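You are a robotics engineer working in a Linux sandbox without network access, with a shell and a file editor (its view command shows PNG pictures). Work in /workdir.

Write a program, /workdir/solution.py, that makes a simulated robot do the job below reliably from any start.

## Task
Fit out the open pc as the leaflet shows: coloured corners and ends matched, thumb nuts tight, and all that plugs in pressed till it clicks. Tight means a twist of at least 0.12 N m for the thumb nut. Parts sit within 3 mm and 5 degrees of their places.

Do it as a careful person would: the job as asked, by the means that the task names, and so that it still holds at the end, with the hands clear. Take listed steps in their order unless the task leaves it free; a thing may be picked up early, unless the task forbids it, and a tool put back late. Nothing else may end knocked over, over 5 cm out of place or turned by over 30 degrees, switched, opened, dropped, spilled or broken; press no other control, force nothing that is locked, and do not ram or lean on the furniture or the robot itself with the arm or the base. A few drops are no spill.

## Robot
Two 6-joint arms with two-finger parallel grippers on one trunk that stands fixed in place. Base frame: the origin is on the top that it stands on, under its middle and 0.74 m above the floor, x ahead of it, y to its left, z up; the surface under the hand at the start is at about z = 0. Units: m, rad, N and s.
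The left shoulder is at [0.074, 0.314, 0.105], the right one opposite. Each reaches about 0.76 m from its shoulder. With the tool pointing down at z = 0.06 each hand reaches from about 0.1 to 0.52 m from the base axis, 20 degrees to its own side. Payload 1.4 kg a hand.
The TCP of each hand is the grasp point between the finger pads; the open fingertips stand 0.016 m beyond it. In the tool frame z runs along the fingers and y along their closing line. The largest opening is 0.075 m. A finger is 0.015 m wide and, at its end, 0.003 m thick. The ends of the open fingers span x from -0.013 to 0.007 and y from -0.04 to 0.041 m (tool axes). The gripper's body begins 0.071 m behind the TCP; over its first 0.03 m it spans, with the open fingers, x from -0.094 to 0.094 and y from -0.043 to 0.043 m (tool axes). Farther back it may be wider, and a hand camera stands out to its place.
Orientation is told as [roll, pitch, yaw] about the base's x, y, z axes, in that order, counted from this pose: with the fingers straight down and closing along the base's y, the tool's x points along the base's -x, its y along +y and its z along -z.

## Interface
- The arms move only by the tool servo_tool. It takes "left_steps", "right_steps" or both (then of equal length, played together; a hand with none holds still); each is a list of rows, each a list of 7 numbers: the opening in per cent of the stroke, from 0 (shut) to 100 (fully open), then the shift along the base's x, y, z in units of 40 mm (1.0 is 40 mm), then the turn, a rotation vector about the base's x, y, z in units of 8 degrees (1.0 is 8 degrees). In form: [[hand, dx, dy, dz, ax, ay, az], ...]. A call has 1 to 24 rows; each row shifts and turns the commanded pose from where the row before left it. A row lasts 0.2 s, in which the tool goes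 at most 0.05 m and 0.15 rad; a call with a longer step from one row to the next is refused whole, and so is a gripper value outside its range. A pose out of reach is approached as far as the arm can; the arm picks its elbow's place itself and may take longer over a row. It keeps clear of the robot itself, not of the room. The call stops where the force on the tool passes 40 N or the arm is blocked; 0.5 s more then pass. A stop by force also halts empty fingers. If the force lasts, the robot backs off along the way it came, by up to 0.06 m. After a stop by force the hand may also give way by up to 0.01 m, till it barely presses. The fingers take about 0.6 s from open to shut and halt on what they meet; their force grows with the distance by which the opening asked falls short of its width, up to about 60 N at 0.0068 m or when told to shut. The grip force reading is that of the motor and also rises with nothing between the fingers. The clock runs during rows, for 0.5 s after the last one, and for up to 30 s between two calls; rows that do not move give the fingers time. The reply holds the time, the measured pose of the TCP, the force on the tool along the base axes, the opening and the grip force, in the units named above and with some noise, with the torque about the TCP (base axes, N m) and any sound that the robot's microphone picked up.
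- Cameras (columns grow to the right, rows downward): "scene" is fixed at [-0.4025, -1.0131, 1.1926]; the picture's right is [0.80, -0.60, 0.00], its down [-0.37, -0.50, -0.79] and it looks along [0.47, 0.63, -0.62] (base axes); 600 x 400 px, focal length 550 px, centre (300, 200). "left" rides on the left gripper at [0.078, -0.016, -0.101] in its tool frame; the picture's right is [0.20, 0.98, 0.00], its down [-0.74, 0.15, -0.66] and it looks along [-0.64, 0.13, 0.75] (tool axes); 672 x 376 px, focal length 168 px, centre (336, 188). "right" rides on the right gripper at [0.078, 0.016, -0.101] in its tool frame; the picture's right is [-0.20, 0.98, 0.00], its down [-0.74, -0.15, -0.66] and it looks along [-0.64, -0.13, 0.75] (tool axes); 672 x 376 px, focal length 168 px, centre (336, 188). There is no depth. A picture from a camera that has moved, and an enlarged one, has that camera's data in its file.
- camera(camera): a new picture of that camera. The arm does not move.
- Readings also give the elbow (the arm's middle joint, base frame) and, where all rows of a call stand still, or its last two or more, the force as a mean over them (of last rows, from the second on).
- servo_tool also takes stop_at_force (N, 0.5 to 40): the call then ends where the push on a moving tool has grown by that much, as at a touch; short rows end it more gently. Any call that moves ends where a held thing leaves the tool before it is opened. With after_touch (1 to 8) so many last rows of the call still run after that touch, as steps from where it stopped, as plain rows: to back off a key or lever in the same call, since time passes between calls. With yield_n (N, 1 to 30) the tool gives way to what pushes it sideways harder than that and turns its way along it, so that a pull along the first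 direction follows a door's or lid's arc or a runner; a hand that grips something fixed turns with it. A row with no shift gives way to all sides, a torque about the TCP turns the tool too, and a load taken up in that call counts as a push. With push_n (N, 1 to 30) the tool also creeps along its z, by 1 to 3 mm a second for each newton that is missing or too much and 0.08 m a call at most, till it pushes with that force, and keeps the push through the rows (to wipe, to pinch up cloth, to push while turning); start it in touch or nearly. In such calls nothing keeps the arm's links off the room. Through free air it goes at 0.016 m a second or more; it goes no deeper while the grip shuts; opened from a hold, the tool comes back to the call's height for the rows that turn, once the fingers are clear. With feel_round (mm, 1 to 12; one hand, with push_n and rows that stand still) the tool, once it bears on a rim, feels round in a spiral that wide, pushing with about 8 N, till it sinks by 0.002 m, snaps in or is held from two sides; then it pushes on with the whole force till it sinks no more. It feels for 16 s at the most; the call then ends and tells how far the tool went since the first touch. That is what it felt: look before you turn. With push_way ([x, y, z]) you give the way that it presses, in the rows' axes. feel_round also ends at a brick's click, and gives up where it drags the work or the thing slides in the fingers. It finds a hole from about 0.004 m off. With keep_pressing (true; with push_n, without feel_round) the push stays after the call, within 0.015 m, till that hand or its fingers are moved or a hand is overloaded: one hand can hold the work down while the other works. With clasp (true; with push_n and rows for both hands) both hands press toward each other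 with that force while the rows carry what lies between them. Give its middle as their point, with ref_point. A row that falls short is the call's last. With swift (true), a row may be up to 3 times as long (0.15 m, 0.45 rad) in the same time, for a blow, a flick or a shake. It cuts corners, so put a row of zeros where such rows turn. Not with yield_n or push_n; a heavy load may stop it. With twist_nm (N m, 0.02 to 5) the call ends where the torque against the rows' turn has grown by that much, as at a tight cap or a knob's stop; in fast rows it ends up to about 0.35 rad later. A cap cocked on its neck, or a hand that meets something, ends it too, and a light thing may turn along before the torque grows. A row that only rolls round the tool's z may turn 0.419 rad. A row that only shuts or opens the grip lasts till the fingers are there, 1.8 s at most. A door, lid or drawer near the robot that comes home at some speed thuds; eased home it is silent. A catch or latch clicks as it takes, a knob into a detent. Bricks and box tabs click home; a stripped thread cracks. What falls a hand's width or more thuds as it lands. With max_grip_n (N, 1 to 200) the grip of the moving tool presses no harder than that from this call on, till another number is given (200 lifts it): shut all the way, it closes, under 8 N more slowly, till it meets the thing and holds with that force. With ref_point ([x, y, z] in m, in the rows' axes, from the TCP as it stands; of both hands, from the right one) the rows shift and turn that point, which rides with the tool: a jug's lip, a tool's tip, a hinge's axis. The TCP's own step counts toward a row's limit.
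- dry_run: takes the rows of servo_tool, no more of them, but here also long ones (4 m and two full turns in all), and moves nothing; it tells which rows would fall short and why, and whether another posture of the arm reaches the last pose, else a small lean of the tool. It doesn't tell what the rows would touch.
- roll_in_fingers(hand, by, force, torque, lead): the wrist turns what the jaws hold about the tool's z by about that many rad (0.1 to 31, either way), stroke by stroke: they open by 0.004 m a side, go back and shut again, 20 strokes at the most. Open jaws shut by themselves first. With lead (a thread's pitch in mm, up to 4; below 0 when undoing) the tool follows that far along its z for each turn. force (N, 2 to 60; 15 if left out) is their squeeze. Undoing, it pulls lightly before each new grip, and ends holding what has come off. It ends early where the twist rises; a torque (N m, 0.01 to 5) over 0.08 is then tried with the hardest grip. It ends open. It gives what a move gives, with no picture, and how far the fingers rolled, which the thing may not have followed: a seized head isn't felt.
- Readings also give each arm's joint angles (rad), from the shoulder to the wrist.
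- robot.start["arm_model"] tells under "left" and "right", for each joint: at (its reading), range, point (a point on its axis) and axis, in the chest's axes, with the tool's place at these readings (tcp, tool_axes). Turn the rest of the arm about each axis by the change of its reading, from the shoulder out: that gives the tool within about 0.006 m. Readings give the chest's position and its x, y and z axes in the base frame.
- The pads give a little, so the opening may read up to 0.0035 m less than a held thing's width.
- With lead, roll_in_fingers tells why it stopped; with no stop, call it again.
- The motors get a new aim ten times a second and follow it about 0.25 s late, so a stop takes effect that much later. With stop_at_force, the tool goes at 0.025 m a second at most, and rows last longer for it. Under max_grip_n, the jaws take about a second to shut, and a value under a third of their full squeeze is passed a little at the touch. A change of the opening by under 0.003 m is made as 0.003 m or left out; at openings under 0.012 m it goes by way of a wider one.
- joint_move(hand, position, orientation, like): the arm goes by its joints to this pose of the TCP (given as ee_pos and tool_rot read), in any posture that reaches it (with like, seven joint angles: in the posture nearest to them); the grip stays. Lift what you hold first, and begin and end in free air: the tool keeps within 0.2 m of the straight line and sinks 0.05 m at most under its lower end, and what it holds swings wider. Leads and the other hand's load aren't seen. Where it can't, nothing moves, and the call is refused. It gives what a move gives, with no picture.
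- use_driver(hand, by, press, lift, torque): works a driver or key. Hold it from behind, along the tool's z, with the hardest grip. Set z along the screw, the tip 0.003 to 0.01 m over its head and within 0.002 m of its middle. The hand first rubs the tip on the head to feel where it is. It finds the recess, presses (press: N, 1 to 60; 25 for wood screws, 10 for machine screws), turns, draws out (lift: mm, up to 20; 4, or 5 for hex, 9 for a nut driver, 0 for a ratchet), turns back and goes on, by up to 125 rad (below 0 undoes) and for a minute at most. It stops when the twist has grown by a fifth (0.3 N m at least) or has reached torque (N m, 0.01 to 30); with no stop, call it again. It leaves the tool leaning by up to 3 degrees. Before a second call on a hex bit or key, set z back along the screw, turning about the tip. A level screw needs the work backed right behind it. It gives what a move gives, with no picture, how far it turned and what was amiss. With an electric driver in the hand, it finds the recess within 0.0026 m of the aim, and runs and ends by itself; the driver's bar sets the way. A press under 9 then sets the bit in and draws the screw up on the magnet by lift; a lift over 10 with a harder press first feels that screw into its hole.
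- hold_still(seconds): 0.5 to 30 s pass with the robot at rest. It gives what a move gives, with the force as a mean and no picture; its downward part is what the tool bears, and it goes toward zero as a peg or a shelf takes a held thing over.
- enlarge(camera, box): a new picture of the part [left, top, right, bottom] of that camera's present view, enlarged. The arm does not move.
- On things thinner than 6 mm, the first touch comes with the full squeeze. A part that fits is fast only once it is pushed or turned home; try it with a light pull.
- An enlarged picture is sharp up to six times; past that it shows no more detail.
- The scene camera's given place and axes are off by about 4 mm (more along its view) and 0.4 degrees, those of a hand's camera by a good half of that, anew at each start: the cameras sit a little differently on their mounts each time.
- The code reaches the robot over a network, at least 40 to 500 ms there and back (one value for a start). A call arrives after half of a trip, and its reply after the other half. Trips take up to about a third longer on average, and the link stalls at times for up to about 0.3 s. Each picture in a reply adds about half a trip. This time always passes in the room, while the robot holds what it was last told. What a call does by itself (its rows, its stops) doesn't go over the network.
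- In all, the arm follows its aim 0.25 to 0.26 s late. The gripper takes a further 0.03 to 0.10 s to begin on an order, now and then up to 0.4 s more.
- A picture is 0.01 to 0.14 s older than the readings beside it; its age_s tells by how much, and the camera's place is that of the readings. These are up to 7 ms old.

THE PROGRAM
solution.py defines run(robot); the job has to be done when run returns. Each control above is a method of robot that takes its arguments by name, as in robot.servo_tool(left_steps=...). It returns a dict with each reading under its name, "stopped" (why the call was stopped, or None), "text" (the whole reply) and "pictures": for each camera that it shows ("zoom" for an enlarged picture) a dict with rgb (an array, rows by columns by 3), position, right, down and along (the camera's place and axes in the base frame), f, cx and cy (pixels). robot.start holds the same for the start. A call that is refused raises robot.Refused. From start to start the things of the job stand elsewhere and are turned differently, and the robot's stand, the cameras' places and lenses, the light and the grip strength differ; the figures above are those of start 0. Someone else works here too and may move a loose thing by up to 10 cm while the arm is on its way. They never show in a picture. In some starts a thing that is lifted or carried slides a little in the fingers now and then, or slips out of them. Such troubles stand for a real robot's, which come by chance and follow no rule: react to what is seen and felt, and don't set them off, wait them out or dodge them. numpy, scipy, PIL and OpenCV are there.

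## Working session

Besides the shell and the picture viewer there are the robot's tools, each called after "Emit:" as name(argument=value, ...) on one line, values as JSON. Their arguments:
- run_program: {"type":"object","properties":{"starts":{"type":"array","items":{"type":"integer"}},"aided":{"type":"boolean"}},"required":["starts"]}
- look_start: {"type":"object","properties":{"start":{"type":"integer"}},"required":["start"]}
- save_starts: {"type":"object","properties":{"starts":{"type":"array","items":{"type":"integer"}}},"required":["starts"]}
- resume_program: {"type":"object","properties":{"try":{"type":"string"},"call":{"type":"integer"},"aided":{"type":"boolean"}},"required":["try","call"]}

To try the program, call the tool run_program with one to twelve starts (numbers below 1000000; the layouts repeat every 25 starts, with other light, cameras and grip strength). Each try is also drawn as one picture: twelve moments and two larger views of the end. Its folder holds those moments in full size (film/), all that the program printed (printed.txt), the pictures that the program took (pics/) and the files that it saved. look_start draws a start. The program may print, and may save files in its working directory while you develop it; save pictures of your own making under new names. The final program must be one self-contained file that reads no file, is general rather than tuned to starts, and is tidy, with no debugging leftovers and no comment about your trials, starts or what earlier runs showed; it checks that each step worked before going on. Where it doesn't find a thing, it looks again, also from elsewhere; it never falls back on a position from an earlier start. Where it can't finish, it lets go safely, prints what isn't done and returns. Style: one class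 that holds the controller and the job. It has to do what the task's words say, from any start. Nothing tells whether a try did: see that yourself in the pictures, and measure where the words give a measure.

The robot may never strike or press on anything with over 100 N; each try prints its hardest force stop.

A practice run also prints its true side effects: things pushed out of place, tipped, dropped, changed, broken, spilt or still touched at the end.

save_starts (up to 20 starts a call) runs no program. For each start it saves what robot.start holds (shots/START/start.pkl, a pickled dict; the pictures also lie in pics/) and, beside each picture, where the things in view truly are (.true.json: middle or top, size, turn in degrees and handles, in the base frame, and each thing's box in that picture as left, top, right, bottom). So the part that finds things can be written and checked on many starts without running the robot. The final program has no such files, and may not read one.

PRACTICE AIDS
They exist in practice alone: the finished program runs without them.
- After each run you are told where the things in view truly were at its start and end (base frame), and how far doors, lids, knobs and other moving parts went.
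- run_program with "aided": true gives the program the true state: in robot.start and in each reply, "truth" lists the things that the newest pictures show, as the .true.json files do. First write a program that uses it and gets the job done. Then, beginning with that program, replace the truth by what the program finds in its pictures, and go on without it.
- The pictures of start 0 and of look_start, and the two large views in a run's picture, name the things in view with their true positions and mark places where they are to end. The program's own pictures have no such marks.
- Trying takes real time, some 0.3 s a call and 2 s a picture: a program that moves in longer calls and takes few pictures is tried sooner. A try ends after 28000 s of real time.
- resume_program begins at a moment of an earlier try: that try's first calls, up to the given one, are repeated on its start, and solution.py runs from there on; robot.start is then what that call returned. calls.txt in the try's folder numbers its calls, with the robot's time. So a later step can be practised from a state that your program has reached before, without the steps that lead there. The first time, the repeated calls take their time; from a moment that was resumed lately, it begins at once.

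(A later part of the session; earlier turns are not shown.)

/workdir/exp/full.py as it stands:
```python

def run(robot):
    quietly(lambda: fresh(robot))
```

```bash
cd /workdir; wc -l src/*.py exp/dev.py exp/full.py; cat mk.sh; nproc; free -m
```

```text
    98 src/a_head.py
    90 src/b_solids.py
   208 src/c_models.py
   237 src/d_vision.py
   311 src/d_vision2.py
   199 src/e_arm.py
    44 src/f_map.py
    23 src/f_plan.py
   258 src/g_robot.py
   146 src/h_calib.py
    98 src/i_find.py
   144 src/j_plan.py
    84 src/k_work.py
   125 src/l_look.py
   176 src/m_hand.py
   104 src/n_job.py
    84 exp/dev.py
     3 exp/full.py
  2432 total
#!/bin/sh
cd /workdir; cat src/*.py exp/dev.py $1 > solution.py; python3 -m py_compile solution.py && python3 -m pyflakes solution.py 2>/dev/null | grep -v "imported but" | head
2
               total        used        free      shared  buff/cache   available
Mem:            3984         376        3188          13         673        3607
Swap:              0           0           0
```

```bash
cd /workdir; cat src/a_head.py src/b_solids.py src/c_models.py
```

```text
"""Fits out the open PC as its leaflet shows, with two arms and their hand cameras.

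Every thing is a small model of convex solids. The cameras lay these models on their pictures to
tell where things are, and the same models keep the hands clear of what stands around. Lengths are
in m, except in the models, which are in mm.
"""
import functools
import heapq
import itertools
import math
from types import SimpleNamespace as Record

import cv2
import numpy as np
from scipy.optimize import least_squares
from scipy.spatial import ConvexHull
from scipy.spatial.transform import Rotation

cv2.setNumThreads(1)
MM = 0.001
DEG = math.pi / 180
UP = np.array([0.0, 0.0, 1.0])
DOWNWARD = np.diag([-1.0, 1.0, -1.0])
X, Y, Z = range(3)


# ---------------------------------------------------------------- poses (singly or in stacks)

def spin(axis, angle):
    angle = np.asarray(angle, float)
    i, j = (axis + 1) % 3, (axis + 2) % 3
    out = np.zeros(angle.shape + (3, 3))
    out[..., axis, axis] = 1
    out[..., i, i] = out[..., j, j] = np.cos(angle)
    out[..., j, i] = np.sin(angle)
    out[..., i, j] = -out[..., j, i]
    return out


def exp_rot(vector):
    return Rotation.from_rotvec(vector).as_matrix()


def log_rot(matrix):
    return Rotation.from_matrix(matrix).as_rotvec()


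def pose(rotation=np.eye(3), position=(0, 0, 0)):
    out = np.zeros(np.broadcast_shapes(np.shape(rotation)[:-2], np.shape(position)[:-1]) + (4, 4))
    out[..., :3, :3], out[..., :3, 3], out[..., 3, 3] = rotation, position, 1
    return out


def inverse(frame):
    back = np.swapaxes(frame[..., :3, :3], -1, -2)
    return pose(back, -(back @ frame[..., :3, 3:])[..., 0])


def apply(frame, points):
    """Points in a frame's axes, told in its parent's."""
    turned = np.asarray(points, float) @ np.swapaxes(frame[..., :3, :3], -1, -2)
    stacked = frame.ndim > 2 and np.ndim(points) > 1
    return turned + (frame[..., None, :3, 3] if stacked else frame[..., :3, 3])


def shifted(frame, shift):
    return pose(frame[..., :3, :3], frame[..., :3, 3] + shift)


def nudged(frame, step):
    """The frame after a small step (turn, shift) in its own axes."""
    return frame @ pose(exp_rot(step[..., :3]), step[..., 3:])


def gap(start, end):
    """The step (turn, shift) in start's axes that leads to end."""
    between = inverse(start) @ end
    return np.concatenate([log_rot(between[..., :3, :3]), between[..., :3, 3]], -1)


def length(vector):
    return np.linalg.norm(vector, axis=-1)


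def unit(vector):
    return np.asarray(vector, float) / np.maximum(length(vector), 1e-12)[..., None]


def axes_from(along, across):
    """The rotation whose z is along and whose y is as near to across as may be."""
    along = unit(along)
    first = unit(np.cross(across, along))
    return np.stack(np.broadcast_arrays(first, np.cross(along, first), along), -1)


def doubt(degrees, millimetres):
    """The covariance of a step, from its spreads about and along the axes."""
    return np.diag(np.r_[np.ones(3) * degrees * DEG, np.ones(3) * millimetres * MM] ** 2)

# ---------------------------------------------------------------- shapes

# Paints: log brightness against the table, two log colour ratios, and how far each may stray.
PAINTS = {
    "any": (0.0, 0.0, 0.0, 9.0, 9.0),
    "table": (-0.05, 0.0, 0.0, 0.4, 0.06),
    "black": (-1.45, 0.02, -0.01, 0.55, 0.18),
    "slate": (-0.75, 0.0, 0.02, 0.42, 0.1),
    "finger": (-1.15, 0.02, -0.03, 0.5, 0.13),
    "metal": (-0.3, 0.04, 0.0, 0.75, 0.19),
    "white": (-0.15, 0.05, -0.05, 0.5, 0.15),
    "paper": (0.15, 0.022, -0.043, 0.3, 0.035),
    "green": (-0.9, -0.58, -0.36, 0.55, 0.3),
    "blue": (-1.0, -0.55, 0.6, 0.7, 0.3),
    "red": (-0.8, 0.9, -0.07, 0.6, 0.28),
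    "purple": (-0.9, 0.37, 0.55, 0.6, 0.22),
    "yellow": (-0.4, 0.24, -1.2, 0.6, 0.38),
    "ochre": (-0.7, 0.19, -0.65, 0.5, 0.27),
    "pink": (-0.35, 0.32, 0.03, 0.55, 0.13),
}
PAINT_NAMES = list(PAINTS)
PAINT_TABLE = np.array(list(PAINTS.values()), np.float32)


def hull(paint, points):
    """A convex solid from its corners in mm: its planes and the edges between them."""
    points = np.asarray(points, float) * MM
    found = ConvexHull(points)
    planes, face = [], []
    for equation in found.equations:
        same = [i for i, p in enumerate(planes) if p[:3] @ equation[:3] > 1 - 1e-7]
        face.append(same[0] if same else len(planes))
        if not same:
            planes.append(equation)
    edges = [(*np.delete(found.simplices[i], k), face[i], face[j])
             for i, near in enumerate(found.neighbors) for k, j in enumerate(near)
             if i < j and face[i] != face[j]]
    return Record(paint=PAINT_NAMES.index(paint), points=points, planes=np.array(planes),
                  edges=np.array(edges))


def box(paint, xs, ys, zs):
    return [hull(paint, list(itertools.product(xs, ys, zs)))]


def rod(paint, x, y, rings, sides=16, axis=2):
    """A round solid through (x, y) from rings of (height, radius), along z or another axis."""
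    turn = np.arange(sides) * 2 * math.pi / sides
    points = [(x + r * math.cos(t), y + r * math.sin(t), z) for z, r in rings for t in turn]
    return [hull(paint, np.array(points)[:, {0: [2, 0, 1], 1: [0, 2, 1], 2: [0, 1, 2]}[axis]])]


def prism(paint, corners, zs):
    return [hull(paint, [(x, y, z) for x, y in corners for z in zs])]


def walls(paint, xs, ys, zs, thick):
    """An open frame with these outer bounds."""
    (x0, x1), (y0, y1) = xs, ys
    return (box(paint, (x0, x0 + thick), ys, zs) + box(paint, (x1 - thick, x1), ys, zs)
            + box(paint, xs, (y0, y0 + thick), zs) + box(paint, xs, (y1 - thick, y1), zs))


def skin(solids, spacing):
    """Points spread over the solids' faces, about this far apart."""
    points = []
    for solid in solids:
        for corners in solid.points[ConvexHull(solid.points).simplices]:
            count = int(length(corners - np.roll(corners, 1, 0)).max() / spacing * 1.5) + 1
            shares = np.array([(i, j, count - i - j) for i in range(count + 1) for j in range(count + 1 - i)])
            points.append(shares / count @ corners)
    points = np.concatenate([s.points for s in solids] + points)
    return points[np.sort(np.unique(np.round(points / spacing), axis=0, return_index=True)[1])]


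def body(solids):
    """Solids joined into one rigid shape, with flat tables of their edges."""
    points = np.concatenate([s.points for s in solids])
    low, high = points.min(0), points.max(0)
    bulk = [hull("any", points / MM)]
    return Record(
        solids=solids, low=low, high=high, middle=(low + high) / 2, foot=points[points[:, Z] < low[Z] + 7 * MM] * [1, 1, 0],
        templates={}, bulk=bulk, skin=skin(bulk, max(6 * MM, length(high - low) / 16)),
        ends=np.concatenate([s.points[s.edges[:, :2]] for s in solids]),
        normals=np.concatenate([s.planes[s.edges[:, 2:], :3] for s in solids]),
        owner=np.concatenate([np.full(len(s.edges), i) for i, s in enumerate(solids)]),
        corners=np.array([list(itertools.product(*zip(s.points.min(0), s.points.max(0))))
                          for s in solids]))


SIGNS = list(itertools.product((1, -1), (1, -1)))
FIRM = 35.5    # N, a little under the force at which the arms stop by themselves
SOCKET = (50.1, 44.6)
STUDS = [(SOCKET[0] + 37.5 * i, SOCKET[1] + 37.5 * j) for i, j in SIGNS]


def span(middle, half):
    return middle - half, middle + half


def pc_shape():
    """The case and its board, in mm: x away from the robot, y to the left."""
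    x, y = SOCKET
    solids = walls("black", (-110, 110), (-143, 143), (0, 33.8), 2.5)
    solids += box("metal", (-107.5, 107.5), (-140.5, 140.5), (0, 6))
    solids += box("green", (-103.3, 103.3), (-57.5, 137), (10.4, 12))
    solids += box("blue", (-27, -19.4), (22, 115.4), (12, 20))
    solids += box("white", (-79.2, -71.5), (78.3, 111.3), (12, 20))
    solids += box("ochre", span(x, 17.1), span(y, 17.1), (12, 19))
    solids += prism("yellow", [(33.3, 77.7), (17, 77.7), (17, 61.4)], (12, 12.2))
    for i, j in SIGNS:
        solids += box("black", (x + 19.3 * i, x + 22.3 * i), (y + 13.2 * j, y + 22.3 * j), (12, 21.8))
        solids += box("black", (x + 13.2 * i, x + 22.3 * i), (y + 19.3 * j, y + 22.3 * j), (12, 21.8))
    for x, y in [(5.1 + 11 * k, 99.7) for k in range(9)] + [(-56.1, 73.7 + 12 * k) for k in range(4)]:
        solids += rod("metal", x, y, [(12, 3.05), (18.7, 3.05)], 12)
    for x, y in STUDS:
        solids += rod("ochre", x, y, [(12, 4.15), (26.8, 4.15)], 12)
        solids += rod("metal", x, y, [(26.8, 2.55), (38.5, 2.55), (40.3, 1.3)], 12)
    for y in (-20.8, -46.7):
        solids += box("black", (-48, 92.1), span(y, 4.3), (12, 20))
        solids += box("white", (92.1, 98.1), span(y, 4.3), (12, 23.6))
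    for y in (-82.7, -118.7):
        solids += walls("black", (-104.1, 1.4), span(y, 8), (6, 28), 1.6)
        solids += box("yellow", (1.4, 4.2), span(y, 8), (6, 28))
        solids += box("black", (-102.5, -49), span(y, 6.4), (6, 11)) + box("black", (-4, -0.2), span(y, 6.4), (6, 11))
    solids += walls("metal", (11, 103.6), (-129.2, -72.1), (6, 20), 1.7)
    solids += walls("black", (18.6, 81.6), (111.7, 133.9), (12, 28), 1.7)
    solids += walls("black", (-96.7, -59.7), (-52.4, -15.4), (12, 18.2), 1.7)
    return body(solids)


def rack_shape():
    """The slotted foam holder."""
    solids = box("pink", (-135, 135), (-80, 80), (0, 8))
    for x in (-118, -74, -28, 28):
        solids += box("pink", span(x, 14.5), (-74.5, 74.5), (8, 17))
    for x in (71, 117):
        solids += walls("pink", span(x, 11.5), (-57, 57), (8, 28), 4)
    return body(solids)


def mat_shape():
    """The pegged foam holder."""
    solids = box("pink", (-100, 100), (-50, 50), (0, 8)) + box("pink", (-68, -42), (-34, -8), (8, 20))
    solids += walls("pink", (16.4, 84.2), (-39.4, -12.6), (8, 20), 4)
    for x in (-78, -34, 10, 54):
        solids += rod("white", x, 30.4, [(8, 2), (18.5, 2)], 8)
    return body(solids)


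def leaflet_shape():
    """A leaflet leaning back, from the middle of its foot."""
    return body([hull("paper", [(x + k, y, z) for x, z in ((0, 0), (157, 271)) for y in (-211, 211) for k in (0, 2)])])


# The parts, each turned as it sits in the PC, with its origin under the middle of what plugs in.

def processor_shape():
    return body(box("green", (-19, 19), (-19, 19), (0, 1.6)) + box("metal", (-17, 17), (-17, 17), (1.6, 4.8))
                + prism("yellow", [(-16, 16), (-3, 16), (-16, 3)], (4.8, 4.9)))


def large_sink_shape():
    solids = box("metal", (-17, 17), (-17, 17), (0, 2.7)) + box("metal", (-45, 45), (-45, 45), (2.7, 5.7))
    for k in range(14):
        solids += box("metal", (-28, 28), span(-27 + 54 * k / 13, 1), (5.7, 27.6))
    for i, j in SIGNS:
        solids += rod("any", 37.5 * i, 37.5 * j, [(5.7, 3.6), (5.8, 3.6)])
        solids += rod("black", 22.5 * i, 22.5 * j, [(27.6, 2), (32, 2), (34.8, 0.7)], 12)
    return body(solids)


def nut_shape():
    return body(rod("yellow", 0, 0, [(0, 5.5), (26, 5.5)], 24) + rod("yellow", 0, 0, [(26, 8.6), (38, 8.6)], 24))


def cooler_fan_shape():
    solids = box("black", (-28, 28), (-28, 28), (0, 15))
    solids += rod("any", 0, 0, [(-0.05, 26), (15.05, 26)], 32) + rod("red", 0, 0, [(-0.1, 11), (15.1, 11)], 24)
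    for i, j in SIGNS:
        solids += rod("any", 22.5 * i, 22.5 * j, [(-0.05, 2.5), (15.05, 2.5)], 12)
    return body(solids)


def case_fan_shape():
    return body(box("black", (-28, 28), (-7.5, 7.5), (0, 56)) + rod("any", 0, 28, [(-7.55, 26), (7.55, 26)], 32, Y)
                + rod("white", 0, 28, [(-7.6, 11), (7.6, 11)], 24, Y))


def small_sink_shape():
    solids = box("blue", (-15, 15), (-15, 15), (0, 3))
    for k in range(7):
        solids += box("blue", (-15, 15), span(-13.8 + 4.6 * k, 1.2), (3, 20))
    return body(solids)


def memory_shape():
    return body(box("red", (-66, 44.5), (-3.3, 3.3), (6.5, 36)) + box("white", (44.5, 66), (-3.3, 3.3), (6.5, 36))
                + box("yellow", (-64, 64), (-0.8, 0.8), (0, 6.5)))


def graphics_shape():
    solids = box("black", (-0.8, 0.8), (-65.5, 66.3), (6.6, 60.5)) + box("yellow", (-0.8, 0.8), (-43, 43), (0, 6.6))
    solids += box("purple", (-13.3, -0.8), (-61.5, 47.6), (7.6, 60)) + box("metal", (-15, 3), (66.3, 67.5), (6.6, 65))
    solids += rod("black", -11, 33.3, [(-13.4, 22), (-13.3, 22)], 24, X)
    return body(solids + rod("metal", -11, 33.3, [(-13.5, 8), (-13.4, 8)], 16, X))


def network_shape():
    solids = box("green", (-0.8, 0.8), (-34.3, 40.2), (6.6, 52.5)) + box("yellow", (-0.8, 0.8), (-12.3, 12.3), (0, 6.6))
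    solids += box("green", (-9.1, -0.8), (-27.5, 14.3), (9.7, 51.6)) + box("metal", (-15, 3), (40.2, 41.4), (6.6, 56.6))
    return body(solids + box("metal", (-12.7, -0.8), (18.6, 40.2), (7.1, 26.4)))


def drive_shape():
    solids = box("metal", (-50, 50), (-4.7, 4.7), (5, 71.7)) + box("black", (4, 44), (-2.7, 2.7), (0, 5))
    return body(solids + box("black", (-50, 26.2), (-4.7, 4.7), (71.7, 74.7))
                + box("yellow", (26.2, 50), (-4.7, 4.7), (71.7, 74.7)))


def supply_shape():
    solids = box("slate", (-42.5, 42.5), (-25, 25), (0, 55)) + box("white", (-34, 34), (-25.1, 25.1), (18, 40))
    for k in range(-5, 6):
        solids += box("black", span(6.7 * k, 1.5), (-17, 17), (55, 55.1))
    return body(solids)


def site(x, y, z, axis, width, depth):
    """A place to grip: its middle, the axis along which the jaws close, its width, how far the tips go past it."""
    return Record(point=np.array([x, y, z]) * MM, axis=axis, width=width * MM, depth=depth * MM)


def kind(name, shape, marks, seats=(), sites=(), entry=0, symmetry=1, doubles=(), heights=(0, 8), rests=(0,),
         stands=False, base=None, force=6, clicks=False, proud=0):
    """A kind of thing.

    marks are the paints by which it is spotted, doubles the quarter turns after which it looks much
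    the same, heights those of what it may rest on and rests its leans about y there. It enters its
    seats in the PC, or on another part as its base, over entry mm, in any of symmetry turns, and is
    pressed with up to force N; a nut then stands proud mm over its seat. One that stands can be set down."""
    turns = pose(spin(Z, np.arange(symmetry) * 2 * math.pi / symmetry))
    return Record(name=name, shape=shape, marks=marks, seats=np.array(seats) * MM, entry=entry * MM, turns=turns,
                  grips=grips_of(shape, sites, turns), doubles=doubles, heights=heights,
                  rests=spin(Y, np.array(rests) * DEG), leans=int(any(rests)), stands=stands, base=base,
                  force=force, clicks=clicks, proud=proud * MM, slant=(12 if proud else 4) * DEG)


def tumbled(kind):
    """The same kind of thing after a fall: it may lie on any side, and in the PC as well."""
    sides = np.r_[kind.rests, spin(Y, np.array([0, 90, -90, 180]) * DEG), spin(X, np.array([90, -90]) * DEG)]
    return Record(**{**vars(kind), "rests": sides[:10], "leans": 2, "heights": (0, 0, 8, 12, 20, 30)})


def part_kinds():
    """The parts in the leaflet's order."""
    return [
        kind("processor", processor_shape(), ["yellow"], [(*SOCKET, 19)],
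             [site(0, 0, 0.8, axis, 38, depth) for axis in (X, Y) for depth in (2.5, 4.5)],
             entry=3, doubles=(1, 2, 3), heights=(20,), stands=True),
        kind("large heat sink", large_sink_shape(), ["metal"], [(*SOCKET, 24)],
             [site(0, 0, 18, axis, 56, 7) for axis in (X, Y)],
             entry=14, symmetry=2, doubles=(1,), heights=(0,), stands=True),
        kind("thumb nut", nut_shape(), ["yellow"], [(*stud, 29.8) for stud in STUDS],
             [site(0, 0, 32, Y, 17.2, 4.5), site(0, 0, 9, Y, 11, 3.5), site(0, 0, 14, Y, 11, 3.5)],
             entry=10.5, symmetry=12, doubles=(2,), heights=(0, 0, 8), rests=(83,), force=2, proud=4.2),
        kind("red cooler fan", cooler_fan_shape(), ["red"], [(*SOCKET, 51.6)],
             [site(0, 0, 8, Y, 56, 4)], entry=7, symmetry=4, stands=True, base="large heat sink",
             force=FIRM, clicks=True),
        kind("small heat sink", small_sink_shape(), ["blue"], [(-78.2, -33.9, 13)],
             [site(0, 0, 13, axis, 30, 5) for axis in (X, Y)], entry=5.2, symmetry=2, doubles=(1,), stands=True,
             force=FIRM, clicks=True),
        kind("case fan", case_fan_shape(), ["black"], [(50.1, 122.8, 12)],
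             [site(0, 0, 44, X, 56, 8)] + [site(x, 0, 47, Y, 15, 9) for x in (0, 20)] + [site(20, 0, 14, Y, 15, 6)],
             entry=16, symmetry=2, heights=(8,), force=FIRM),
        kind("memory module", memory_shape(), ["red"], [(22.05, y, 13.5) for y in (-20.8, -46.7)],
             [site(x, 0, 26, Y, 6.6, 8) for x in (0, -20, 20, -48, 48)], entry=6.5, doubles=(2,), heights=(11,),
             force=FIRM, clicks=True),
        kind("network card", network_shape(), ["green"], [(-75.35, 94.8, 13.5)],
             [site(-4.15, y, 39, X, 9.9, 8) for y in (0, -16)]
             + [site(-2, 0, 26.25, Z, 52.5, 5), site(-2, 26, 29.55, Z, 45.9, 5), site(-2, -23, 29.55, Z, 45.9, 5)],
             entry=6.5, doubles=(1, 2, 3), heights=(0, 10), rests=(0, -90, -90), force=FIRM, clicks=True),
        kind("graphics card", graphics_shape(), ["black", "purple", "yellow"], [(-23.2, 68.7, 13.5)],
             [site(-6.25, y, 46, X, 14.1, 9) for y in (0, -22, 22, -48)]
             + [site(-3, y, 30.25, Z, 60.5, 6) for y in (0, -32, 32)]
             + [site(-3, y, 33.55, Z, 53.9, 5) for y in (-54, 54)],
             entry=6.5, doubles=(2,), heights=(0, 10), rests=(0, -90, -90), force=FIRM, clicks=True),
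        kind("disk drive", drive_shape(), ["yellow"], [(-51.35, y, 6.2) for y in (-82.7, -118.7)],
             [site(x, 0, 58, Y, 9.4, 10) for x in (0, -16, 16, -32, 32)] + [site(x, 0, 24, Y, 9.4, 10) for x in (-30, 0, 30)],
             entry=22, doubles=(2,), heights=(8,), force=FIRM, clicks=True),
        kind("power supply", supply_shape(), ["slate", "black"], [(57.3, -100.65, 6)],
             [site(x, 0, 42, Y, 50, 9) for x in (0, -16, 16)], entry=14, symmetry=2, heights=(0,), stands=True, force=FIRM),
    ]


def holder_kinds():
    return [kind(name, shape, ["pink"], doubles=(2,), heights=(0,))
            for name, shape in (("slotted holder", rack_shape()), ("pegged holder", mat_shape()))]
```

```bash
cd /workdir; cat src/e_arm.py src/f_map.py src/f_plan.py
```

```text
# ---------------------------------------------------------------- the arms

JOINT_LOW = np.array([-2.583, -1.536, 0.45, -1.536, 0.3, -2.059])
JOINT_HIGH = np.array([3.019, 2.059, 3.054, 1.536, 2.84, 2.059])
STIFFNESS = np.array([80, 80, 80, 10, 10, 10])    # N m for each rad by which a joint trails its command
FRICTION = np.array([0.5, 0.9, 1.2, 0.11, 0.08, 0.1])    # N m
PLAY = np.array([2, 0.4, 0.2, 0.2, 0.4, 0.3]) * 1e-3    # how far each link trails its motor
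SAG = np.array([0, 0, 0, 0.054, 0.054, 0.054])    # rad for each m of lever of the gripper's weight
UPPER_ARM, FOREARM, WRIST = 0.264, (0.245, 0.0, 0.06), 0.074
TCP_FROM_WRIST = np.array([0.044, 0.0, 0.1662])
STROKE = 0.075
TIP = 0.016    # from the TCP to the fingertips
PAD = np.array([0.0, 0.0, 0.009])    # where the fingers bear on a part
SLACK = 0.005    # between each open finger and a part


def shoulder(side):
    return np.array([0.06, 0.3 * side, 0.105])


def chain(side, joints):
    """The tool's pose at these joint angles, with a point on each joint's axis and that axis."""
    q = np.moveaxis(joints, -1, 0)
    turn = spin(Z, -side * q[0])
    points = [shoulder(side) + 0 * turn[..., X], shoulder(side) + 0.02 * turn[..., X]]
    axes = [-side * turn[..., Z]] + [turn[..., Y]] * 3
    for angle, link in ((q[1], (0, 0, UPPER_ARM)), (q[2] - math.pi / 2, FOREARM),
                        (q[3] - math.pi / 2, (0, 0, -WRIST))):
        turn = turn @ spin(Y, angle)
        points.append(points[-1] + turn @ link)
    axes.append(side * turn[..., X])
    turn = turn @ spin(X, side * (q[4] - math.pi / 2)) @ spin(Z, side * q[5])
    axes.append(side * turn[..., Z])
    turn = turn @ DOWNWARD
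    return Record(tool=pose(turn, points[-1] + turn @ TCP_FROM_WRIST),
                  points=np.stack(points + points[-1:], -2), axes=np.stack(axes, -2))


def unchain(side, tool):
    """The joint angles that give the tool this pose; beyond their limits where it is out of reach."""
    wrist = tool[..., :3, 3] - tool[..., :3, :3] @ TCP_FROM_WRIST - shoulder(side)
    heading = np.arctan2(wrist[..., Y], wrist[..., X])
    turn = spin(Z, -heading) @ tool[..., :3, :3] @ DOWNWARD
    pitch = np.arctan2(turn[..., 0, 2], turn[..., 2, 2])
    lean = -np.arcsin(np.clip(turn[..., 1, 2], -1, 1))
    roll = np.arctan2(turn[..., 1, 0], turn[..., 1, 1])
    out = length(wrist[..., :2]) - 0.02 + WRIST * np.sin(pitch)
    up = wrist[..., Z] + WRIST * np.cos(pitch)
    lower = length(FOREARM)
    cosine = (out ** 2 + up ** 2 - UPPER_ARM ** 2 - lower ** 2) / (2 * UPPER_ARM * lower)
    bend = np.arccos(np.clip(cosine, -1, 1))
    second = np.arctan2(out, up) - np.arctan2(lower * np.sin(bend), UPPER_ARM + lower * np.cos(bend))
    third = bend + math.atan2(FOREARM[Z], FOREARM[X])
    return np.stack([-side * heading, second, third, pitch + math.pi - second - third,
                     math.pi / 2 + side * lean, side * roll], -1)


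def sag(side, joints):
    links = chain(side, joints)
    lever = apply(links.tool, [-0.035, 0, -0.11])[..., None, :] - links.points
    return SAG * (links.axes * np.cross(lever, -UP)).sum(-1)


def deflection(side, joints, force):
    """How far the command must lead the joints for the pads to exert this force."""
    links = chain(side, joints)
    return np.cross(links.axes, apply(links.tool, PAD)[..., None, :] - links.points) @ force / STIFFNESS


def leeway(joints):
    """How far the joints are from their nearest limit."""
    return np.minimum(joints - JOINT_LOW, JOINT_HIGH - joints).min(-1)


def read_pose(reply, hand):
    rotation = Rotation.from_euler("xyz", reply[hand + "_tool_rot"]).as_matrix() @ DOWNWARD
    return pose(rotation, reply[hand + "_ee_pos"])


def read_joints(reply, hand, side):
    """The joint angles, with the last digits that the tool's place adds to them."""
    joints = np.delete(reply[hand + "_joint angles"], 2)
    links = chain(side, joints)
    levers = np.cross(links.axes, links.tool[:3, 3] - links.points)
    miss = reply[hand + "_ee_pos"] - links.tool[:3, 3]
    return joints + levers @ np.linalg.solve(levers.T @ levers + 0.01 * np.eye(3), miss)


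def camera_pose(picture):
    return pose(axes_from(picture["along"], picture["down"]), picture["position"])


def finger_solids(side, opening):
    """A finger in the tool's axes, from sections of z, far edge, inner face and outer face."""
    sections = [(16, -5.7, 0, 2.4), (-14, -31.8, 0.9, 8.5), (-50, -63.7, 3.2, 23.7), (-62, -94, 3.5, 27),
                (-71, -94, 3.5, 27)]
    rings = [[(x, side * (opening / MM / 2 + y), z) for x in (6.3, far) for y in faces]
             for z, far, *faces in sections]
    return [hull("finger", a + b) for a, b in zip(rings, rings[1:])]


@functools.lru_cache(64)
def fingers_shape(opening):
    return body(finger_solids(1, opening)[:2] + finger_solids(-1, opening)[:2])


def palm_solids(side):
    """The gripper's body, its motor, and the camera on its stalk."""
    y = -18 * side
    stalk = [(x, v + dv, z + dz) for x, v, z in ((-20, 0, -130), (80, y, -116)) for dv, dz in 7 * np.array(SIGNS)]
    return (box("finger", (-94, 7), (-43, 43), (-101, -71)) + rod("finger", -44, 0, [(-200, 32), (-101, 32)], 8)
            + box("finger", (-92, -60), (-20, 20), (-125, -101)) + [hull("finger", stalk)]
            + box("finger", (72, 110), span(y, 17), (-132, -94)))


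@functools.lru_cache(64)
def hand_solids(side, opening):
    return finger_solids(1, opening) + finger_solids(-1, opening) + palm_solids(side)


@functools.lru_cache(8)
def hand_shape(side, opening):
    return body(hand_solids(side, opening))


@functools.lru_cache(2)
def hand_skin(side):
    """Points on the shut hand, how they move as it opens, and how much room each needs around it."""
    groups = [(skin(finger_solids(way, 0)[part], spacing), way, room) for way in (1, -1)
              for part, spacing, room in ((slice(0, 1), 4 * MM, 0), (slice(1, 2), 9 * MM, 2 * MM),
                                          (slice(2, 4), 16 * MM, 5 * MM))]
    groups.append((skin(palm_solids(side), 20 * MM), 0, 8 * MM))
    return Record(points=np.concatenate([g[0] for g in groups]),
                  opens=np.concatenate([np.tile([0, g[1] / 2, 0], (len(g[0]), 1)) for g in groups]),
                  room=np.concatenate([np.full(len(g[0]), g[2]) for g in groups]))


@functools.lru_cache(1)
def fixtures_shape():
    """What belongs to the robot and stands on the table: the arms' feet and the camera mast."""
    solids = rod("any", 0, 0, [(0, 50), (75, 50)]) + box("any", (-200, 15), (-25, 25), (0, 600))
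    for y in (-300, 300):
        solids += rod("any", 60, y, [(0, 45), (145, 45)]) + box("any", (22, 98), span(y, 102), (0, 6))
    return body(solids)


@functools.lru_cache(4)
def bone_shape(extent):
    return body(rod("any", 0, 0, [(-20, 38), (extent / MM + 20, 38)], 6))


def arm_scene(links):
    """The arm's links as shapes with poses."""
    return [(bone_shape(round(length(end - start), 3)), pose(axes_from(end - start, [1, 2, 3]), start))
            for start, end in zip(links.points[1:4], links.points[2:5])]


def grips_of(shape, sites, turns):
    """The ways to hold a part: the tool's pose in the part's axes and the width between the fingers."""
    points = skin(shape.solids, 3 * MM)
    grips = []
    for place in sites:
        along = spin(place.axis, np.arange(0, 360, 15) * DEG)[..., (place.axis + 1) % 3]
        for across in np.outer([1, -1], np.eye(3)[place.axis]):
            tools = pose(axes_from(along, across), place.point + along * (place.depth - TIP))
            room = room_beside(hand_solids(1, place.width + 2 * MM), apply(inverse(tools), points)).min(-1)
            grips += [(tool, place.width) for tool in tools[room > 0]]
    return as_grips([(turn @ tool, width) for turn in turns for tool, width in grips])


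def as_grips(pairs):
    return np.array(pairs, [("pose", float, (4, 4)), ("width", float)]).view(np.recarray)


def hand_points(side, tools, openings):
    hand = hand_skin(side)
    return apply(tools, hand.points + hand.opens * np.asarray(openings)[..., None, None])


def room_to_trunk(side, joints, opening):
    """How far an arm is from where the robot halts it, lest it meet an arm's foot or the mast."""
    links, hand = chain(side, joints), hand_skin(side)
    points = apply(links.tool, (hand.points + hand.opens * np.max(opening))[hand.room > 0][::2])
    points[..., Y] = np.abs(points[..., Y])
    foot, mast = shoulder(1) * [1, 1, 0], np.array([[0.038, 0, 0], [-0.12, 0, 0.6]])
    room = np.minimum(room_along(foot, foot + 0.07 * UP, points) - 0.083, room_along(*mast, points) - 0.028)
    return np.minimum(room.min(-1), length(links.points[..., 2, :2]) - 0.085)


def room_between(side, held, grips):
    """The room between a hand that holds a part and the other hand in each of these grips."""
    room = np.full(len(grips), np.inf)
    for slack in (0, 2 * SLACK):
        for batch in np.array_split(np.nonzero(room > 0)[0], len(grips) // 50 + 1):
            points = hand_points(-side, inverse(held.pose) @ grips.pose[batch], grips.width[batch] + slack)
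            apart = room_beside(hand_solids(side, round(held.width + slack, 3)), points) - hand_skin(-side).room
            room[batch] = np.minimum(room[batch], apart.min(-1))
    return room

# ---------------------------------------------------------------- room to move

CELL = 2 * MM
MAP_LOW = np.array([-0.2, -0.9])
MAP_SIZE = np.array([510, 950])
GROWTH = np.array([0, 1, 2, 3, 5, 7, 10, 14, 20, 28])
ASIDE = np.r_[0, GROWTH[1:] + GROWTH[:-1]].astype(np.float32) * np.float32(CELL / 2)


def relief(scene, ground):
    """The heights over the table of the ground and the scene, widened by each number of cells in GROWTH."""
    top = np.zeros(MAP_SIZE, np.int16)
    solids = [apply(frame, solid.points) for shape, frame in scene for solid in shape.solids]
    for points in sorted(solids, key=lambda p: p[:, Z].max()):
        cells = np.int32(((points[:, :2] - MAP_LOW) / CELL - 0.5) * 16)[:, ::-1]
        cv2.fillConvexPoly(top, cv2.convexHull(cells.copy()), int(points[:, Z].max() * 1e4), shift=4)
    levels = [np.maximum(top, np.int16(ground * 1e4))]
    for step in np.diff(GROWTH):
        levels.append(cv2.dilate(levels[-1], cv2.getStructuringElement(cv2.MORPH_ELLIPSE, (2 * step + 1,) * 2)))
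    return np.stack(levels, -1)


def room_over(levels, points, steep=1.0):
    """How far points are from the relief, with heights counted steep times; below 0 inside it."""
    cells = np.clip(((points[..., :2] - MAP_LOW) / CELL).astype(int), 0, MAP_SIZE - 1)
    above = points[..., 2:].astype(np.float32) - levels[cells[..., 0], cells[..., 1]] * np.float32(1e-4)
    rise = np.maximum(above, 0) * np.float32(steep)[..., None]
    return np.where(above[..., 0] < 0, above[..., 0], np.sqrt((rise * rise + ASIDE * ASIDE).min(-1)))


def room_beside(solids, points):
    """How far points are from the nearest of these solids, at least."""
    planes = np.concatenate([s.planes for s in solids]).astype(np.float32)
    starts = np.cumsum([0] + [len(s.planes) for s in solids[:-1]])
    heights = planes[:, :3] @ points.reshape(-1, 3).T.astype(np.float32) + planes[:, 3:]
    return np.min([block.max(0) for block in np.split(heights, starts[1:])], 0).reshape(points.shape[:-1])


def room_along(start, end, points):
    """How far points are from the line between start and end."""
    way = end - start
    share = np.clip(((points - start) * way).sum(-1) / (way * way).sum(-1), 0, 1)
    return length(points - start - share[..., None] * way)

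# ---------------------------------------------------------------- planning

HOVER = 0.04
BACK = pose(position=[0, 0, -HOVER])
PECKS = np.array([(0, 0), (0, 0), (1.3, 0), (-1.3, 0), (0, 1.3), (0, -1.3), (2, 2), (-2, -2), (2, -2), (-2, 2)]) * MM
PITCH = 0.8 * MM
TIGHT = 0.17    # N m
SETBACKS = 7    # borne in one step before it is given up


def cheapest(costs):
    """The indices of the finite costs, the lowest first."""
    return np.argsort(costs)[:np.isfinite(costs).sum()]


@functools.lru_cache(2)
def meeting_poses(side):
    """Tool poses, spread at random, that an arm reaches with ease in the air between the two arms."""
    random = np.random.default_rng(1)
    tools = pose(Rotation.from_quat(random.normal(size=(40000, 4))).as_matrix(),
                 random.uniform([0.17, -0.12, 0.1], [0.42, 0.12, 0.32], (40000, 3)))
    return tools[leeway(unchain(side, tools)) > 0.15][:4000]
```

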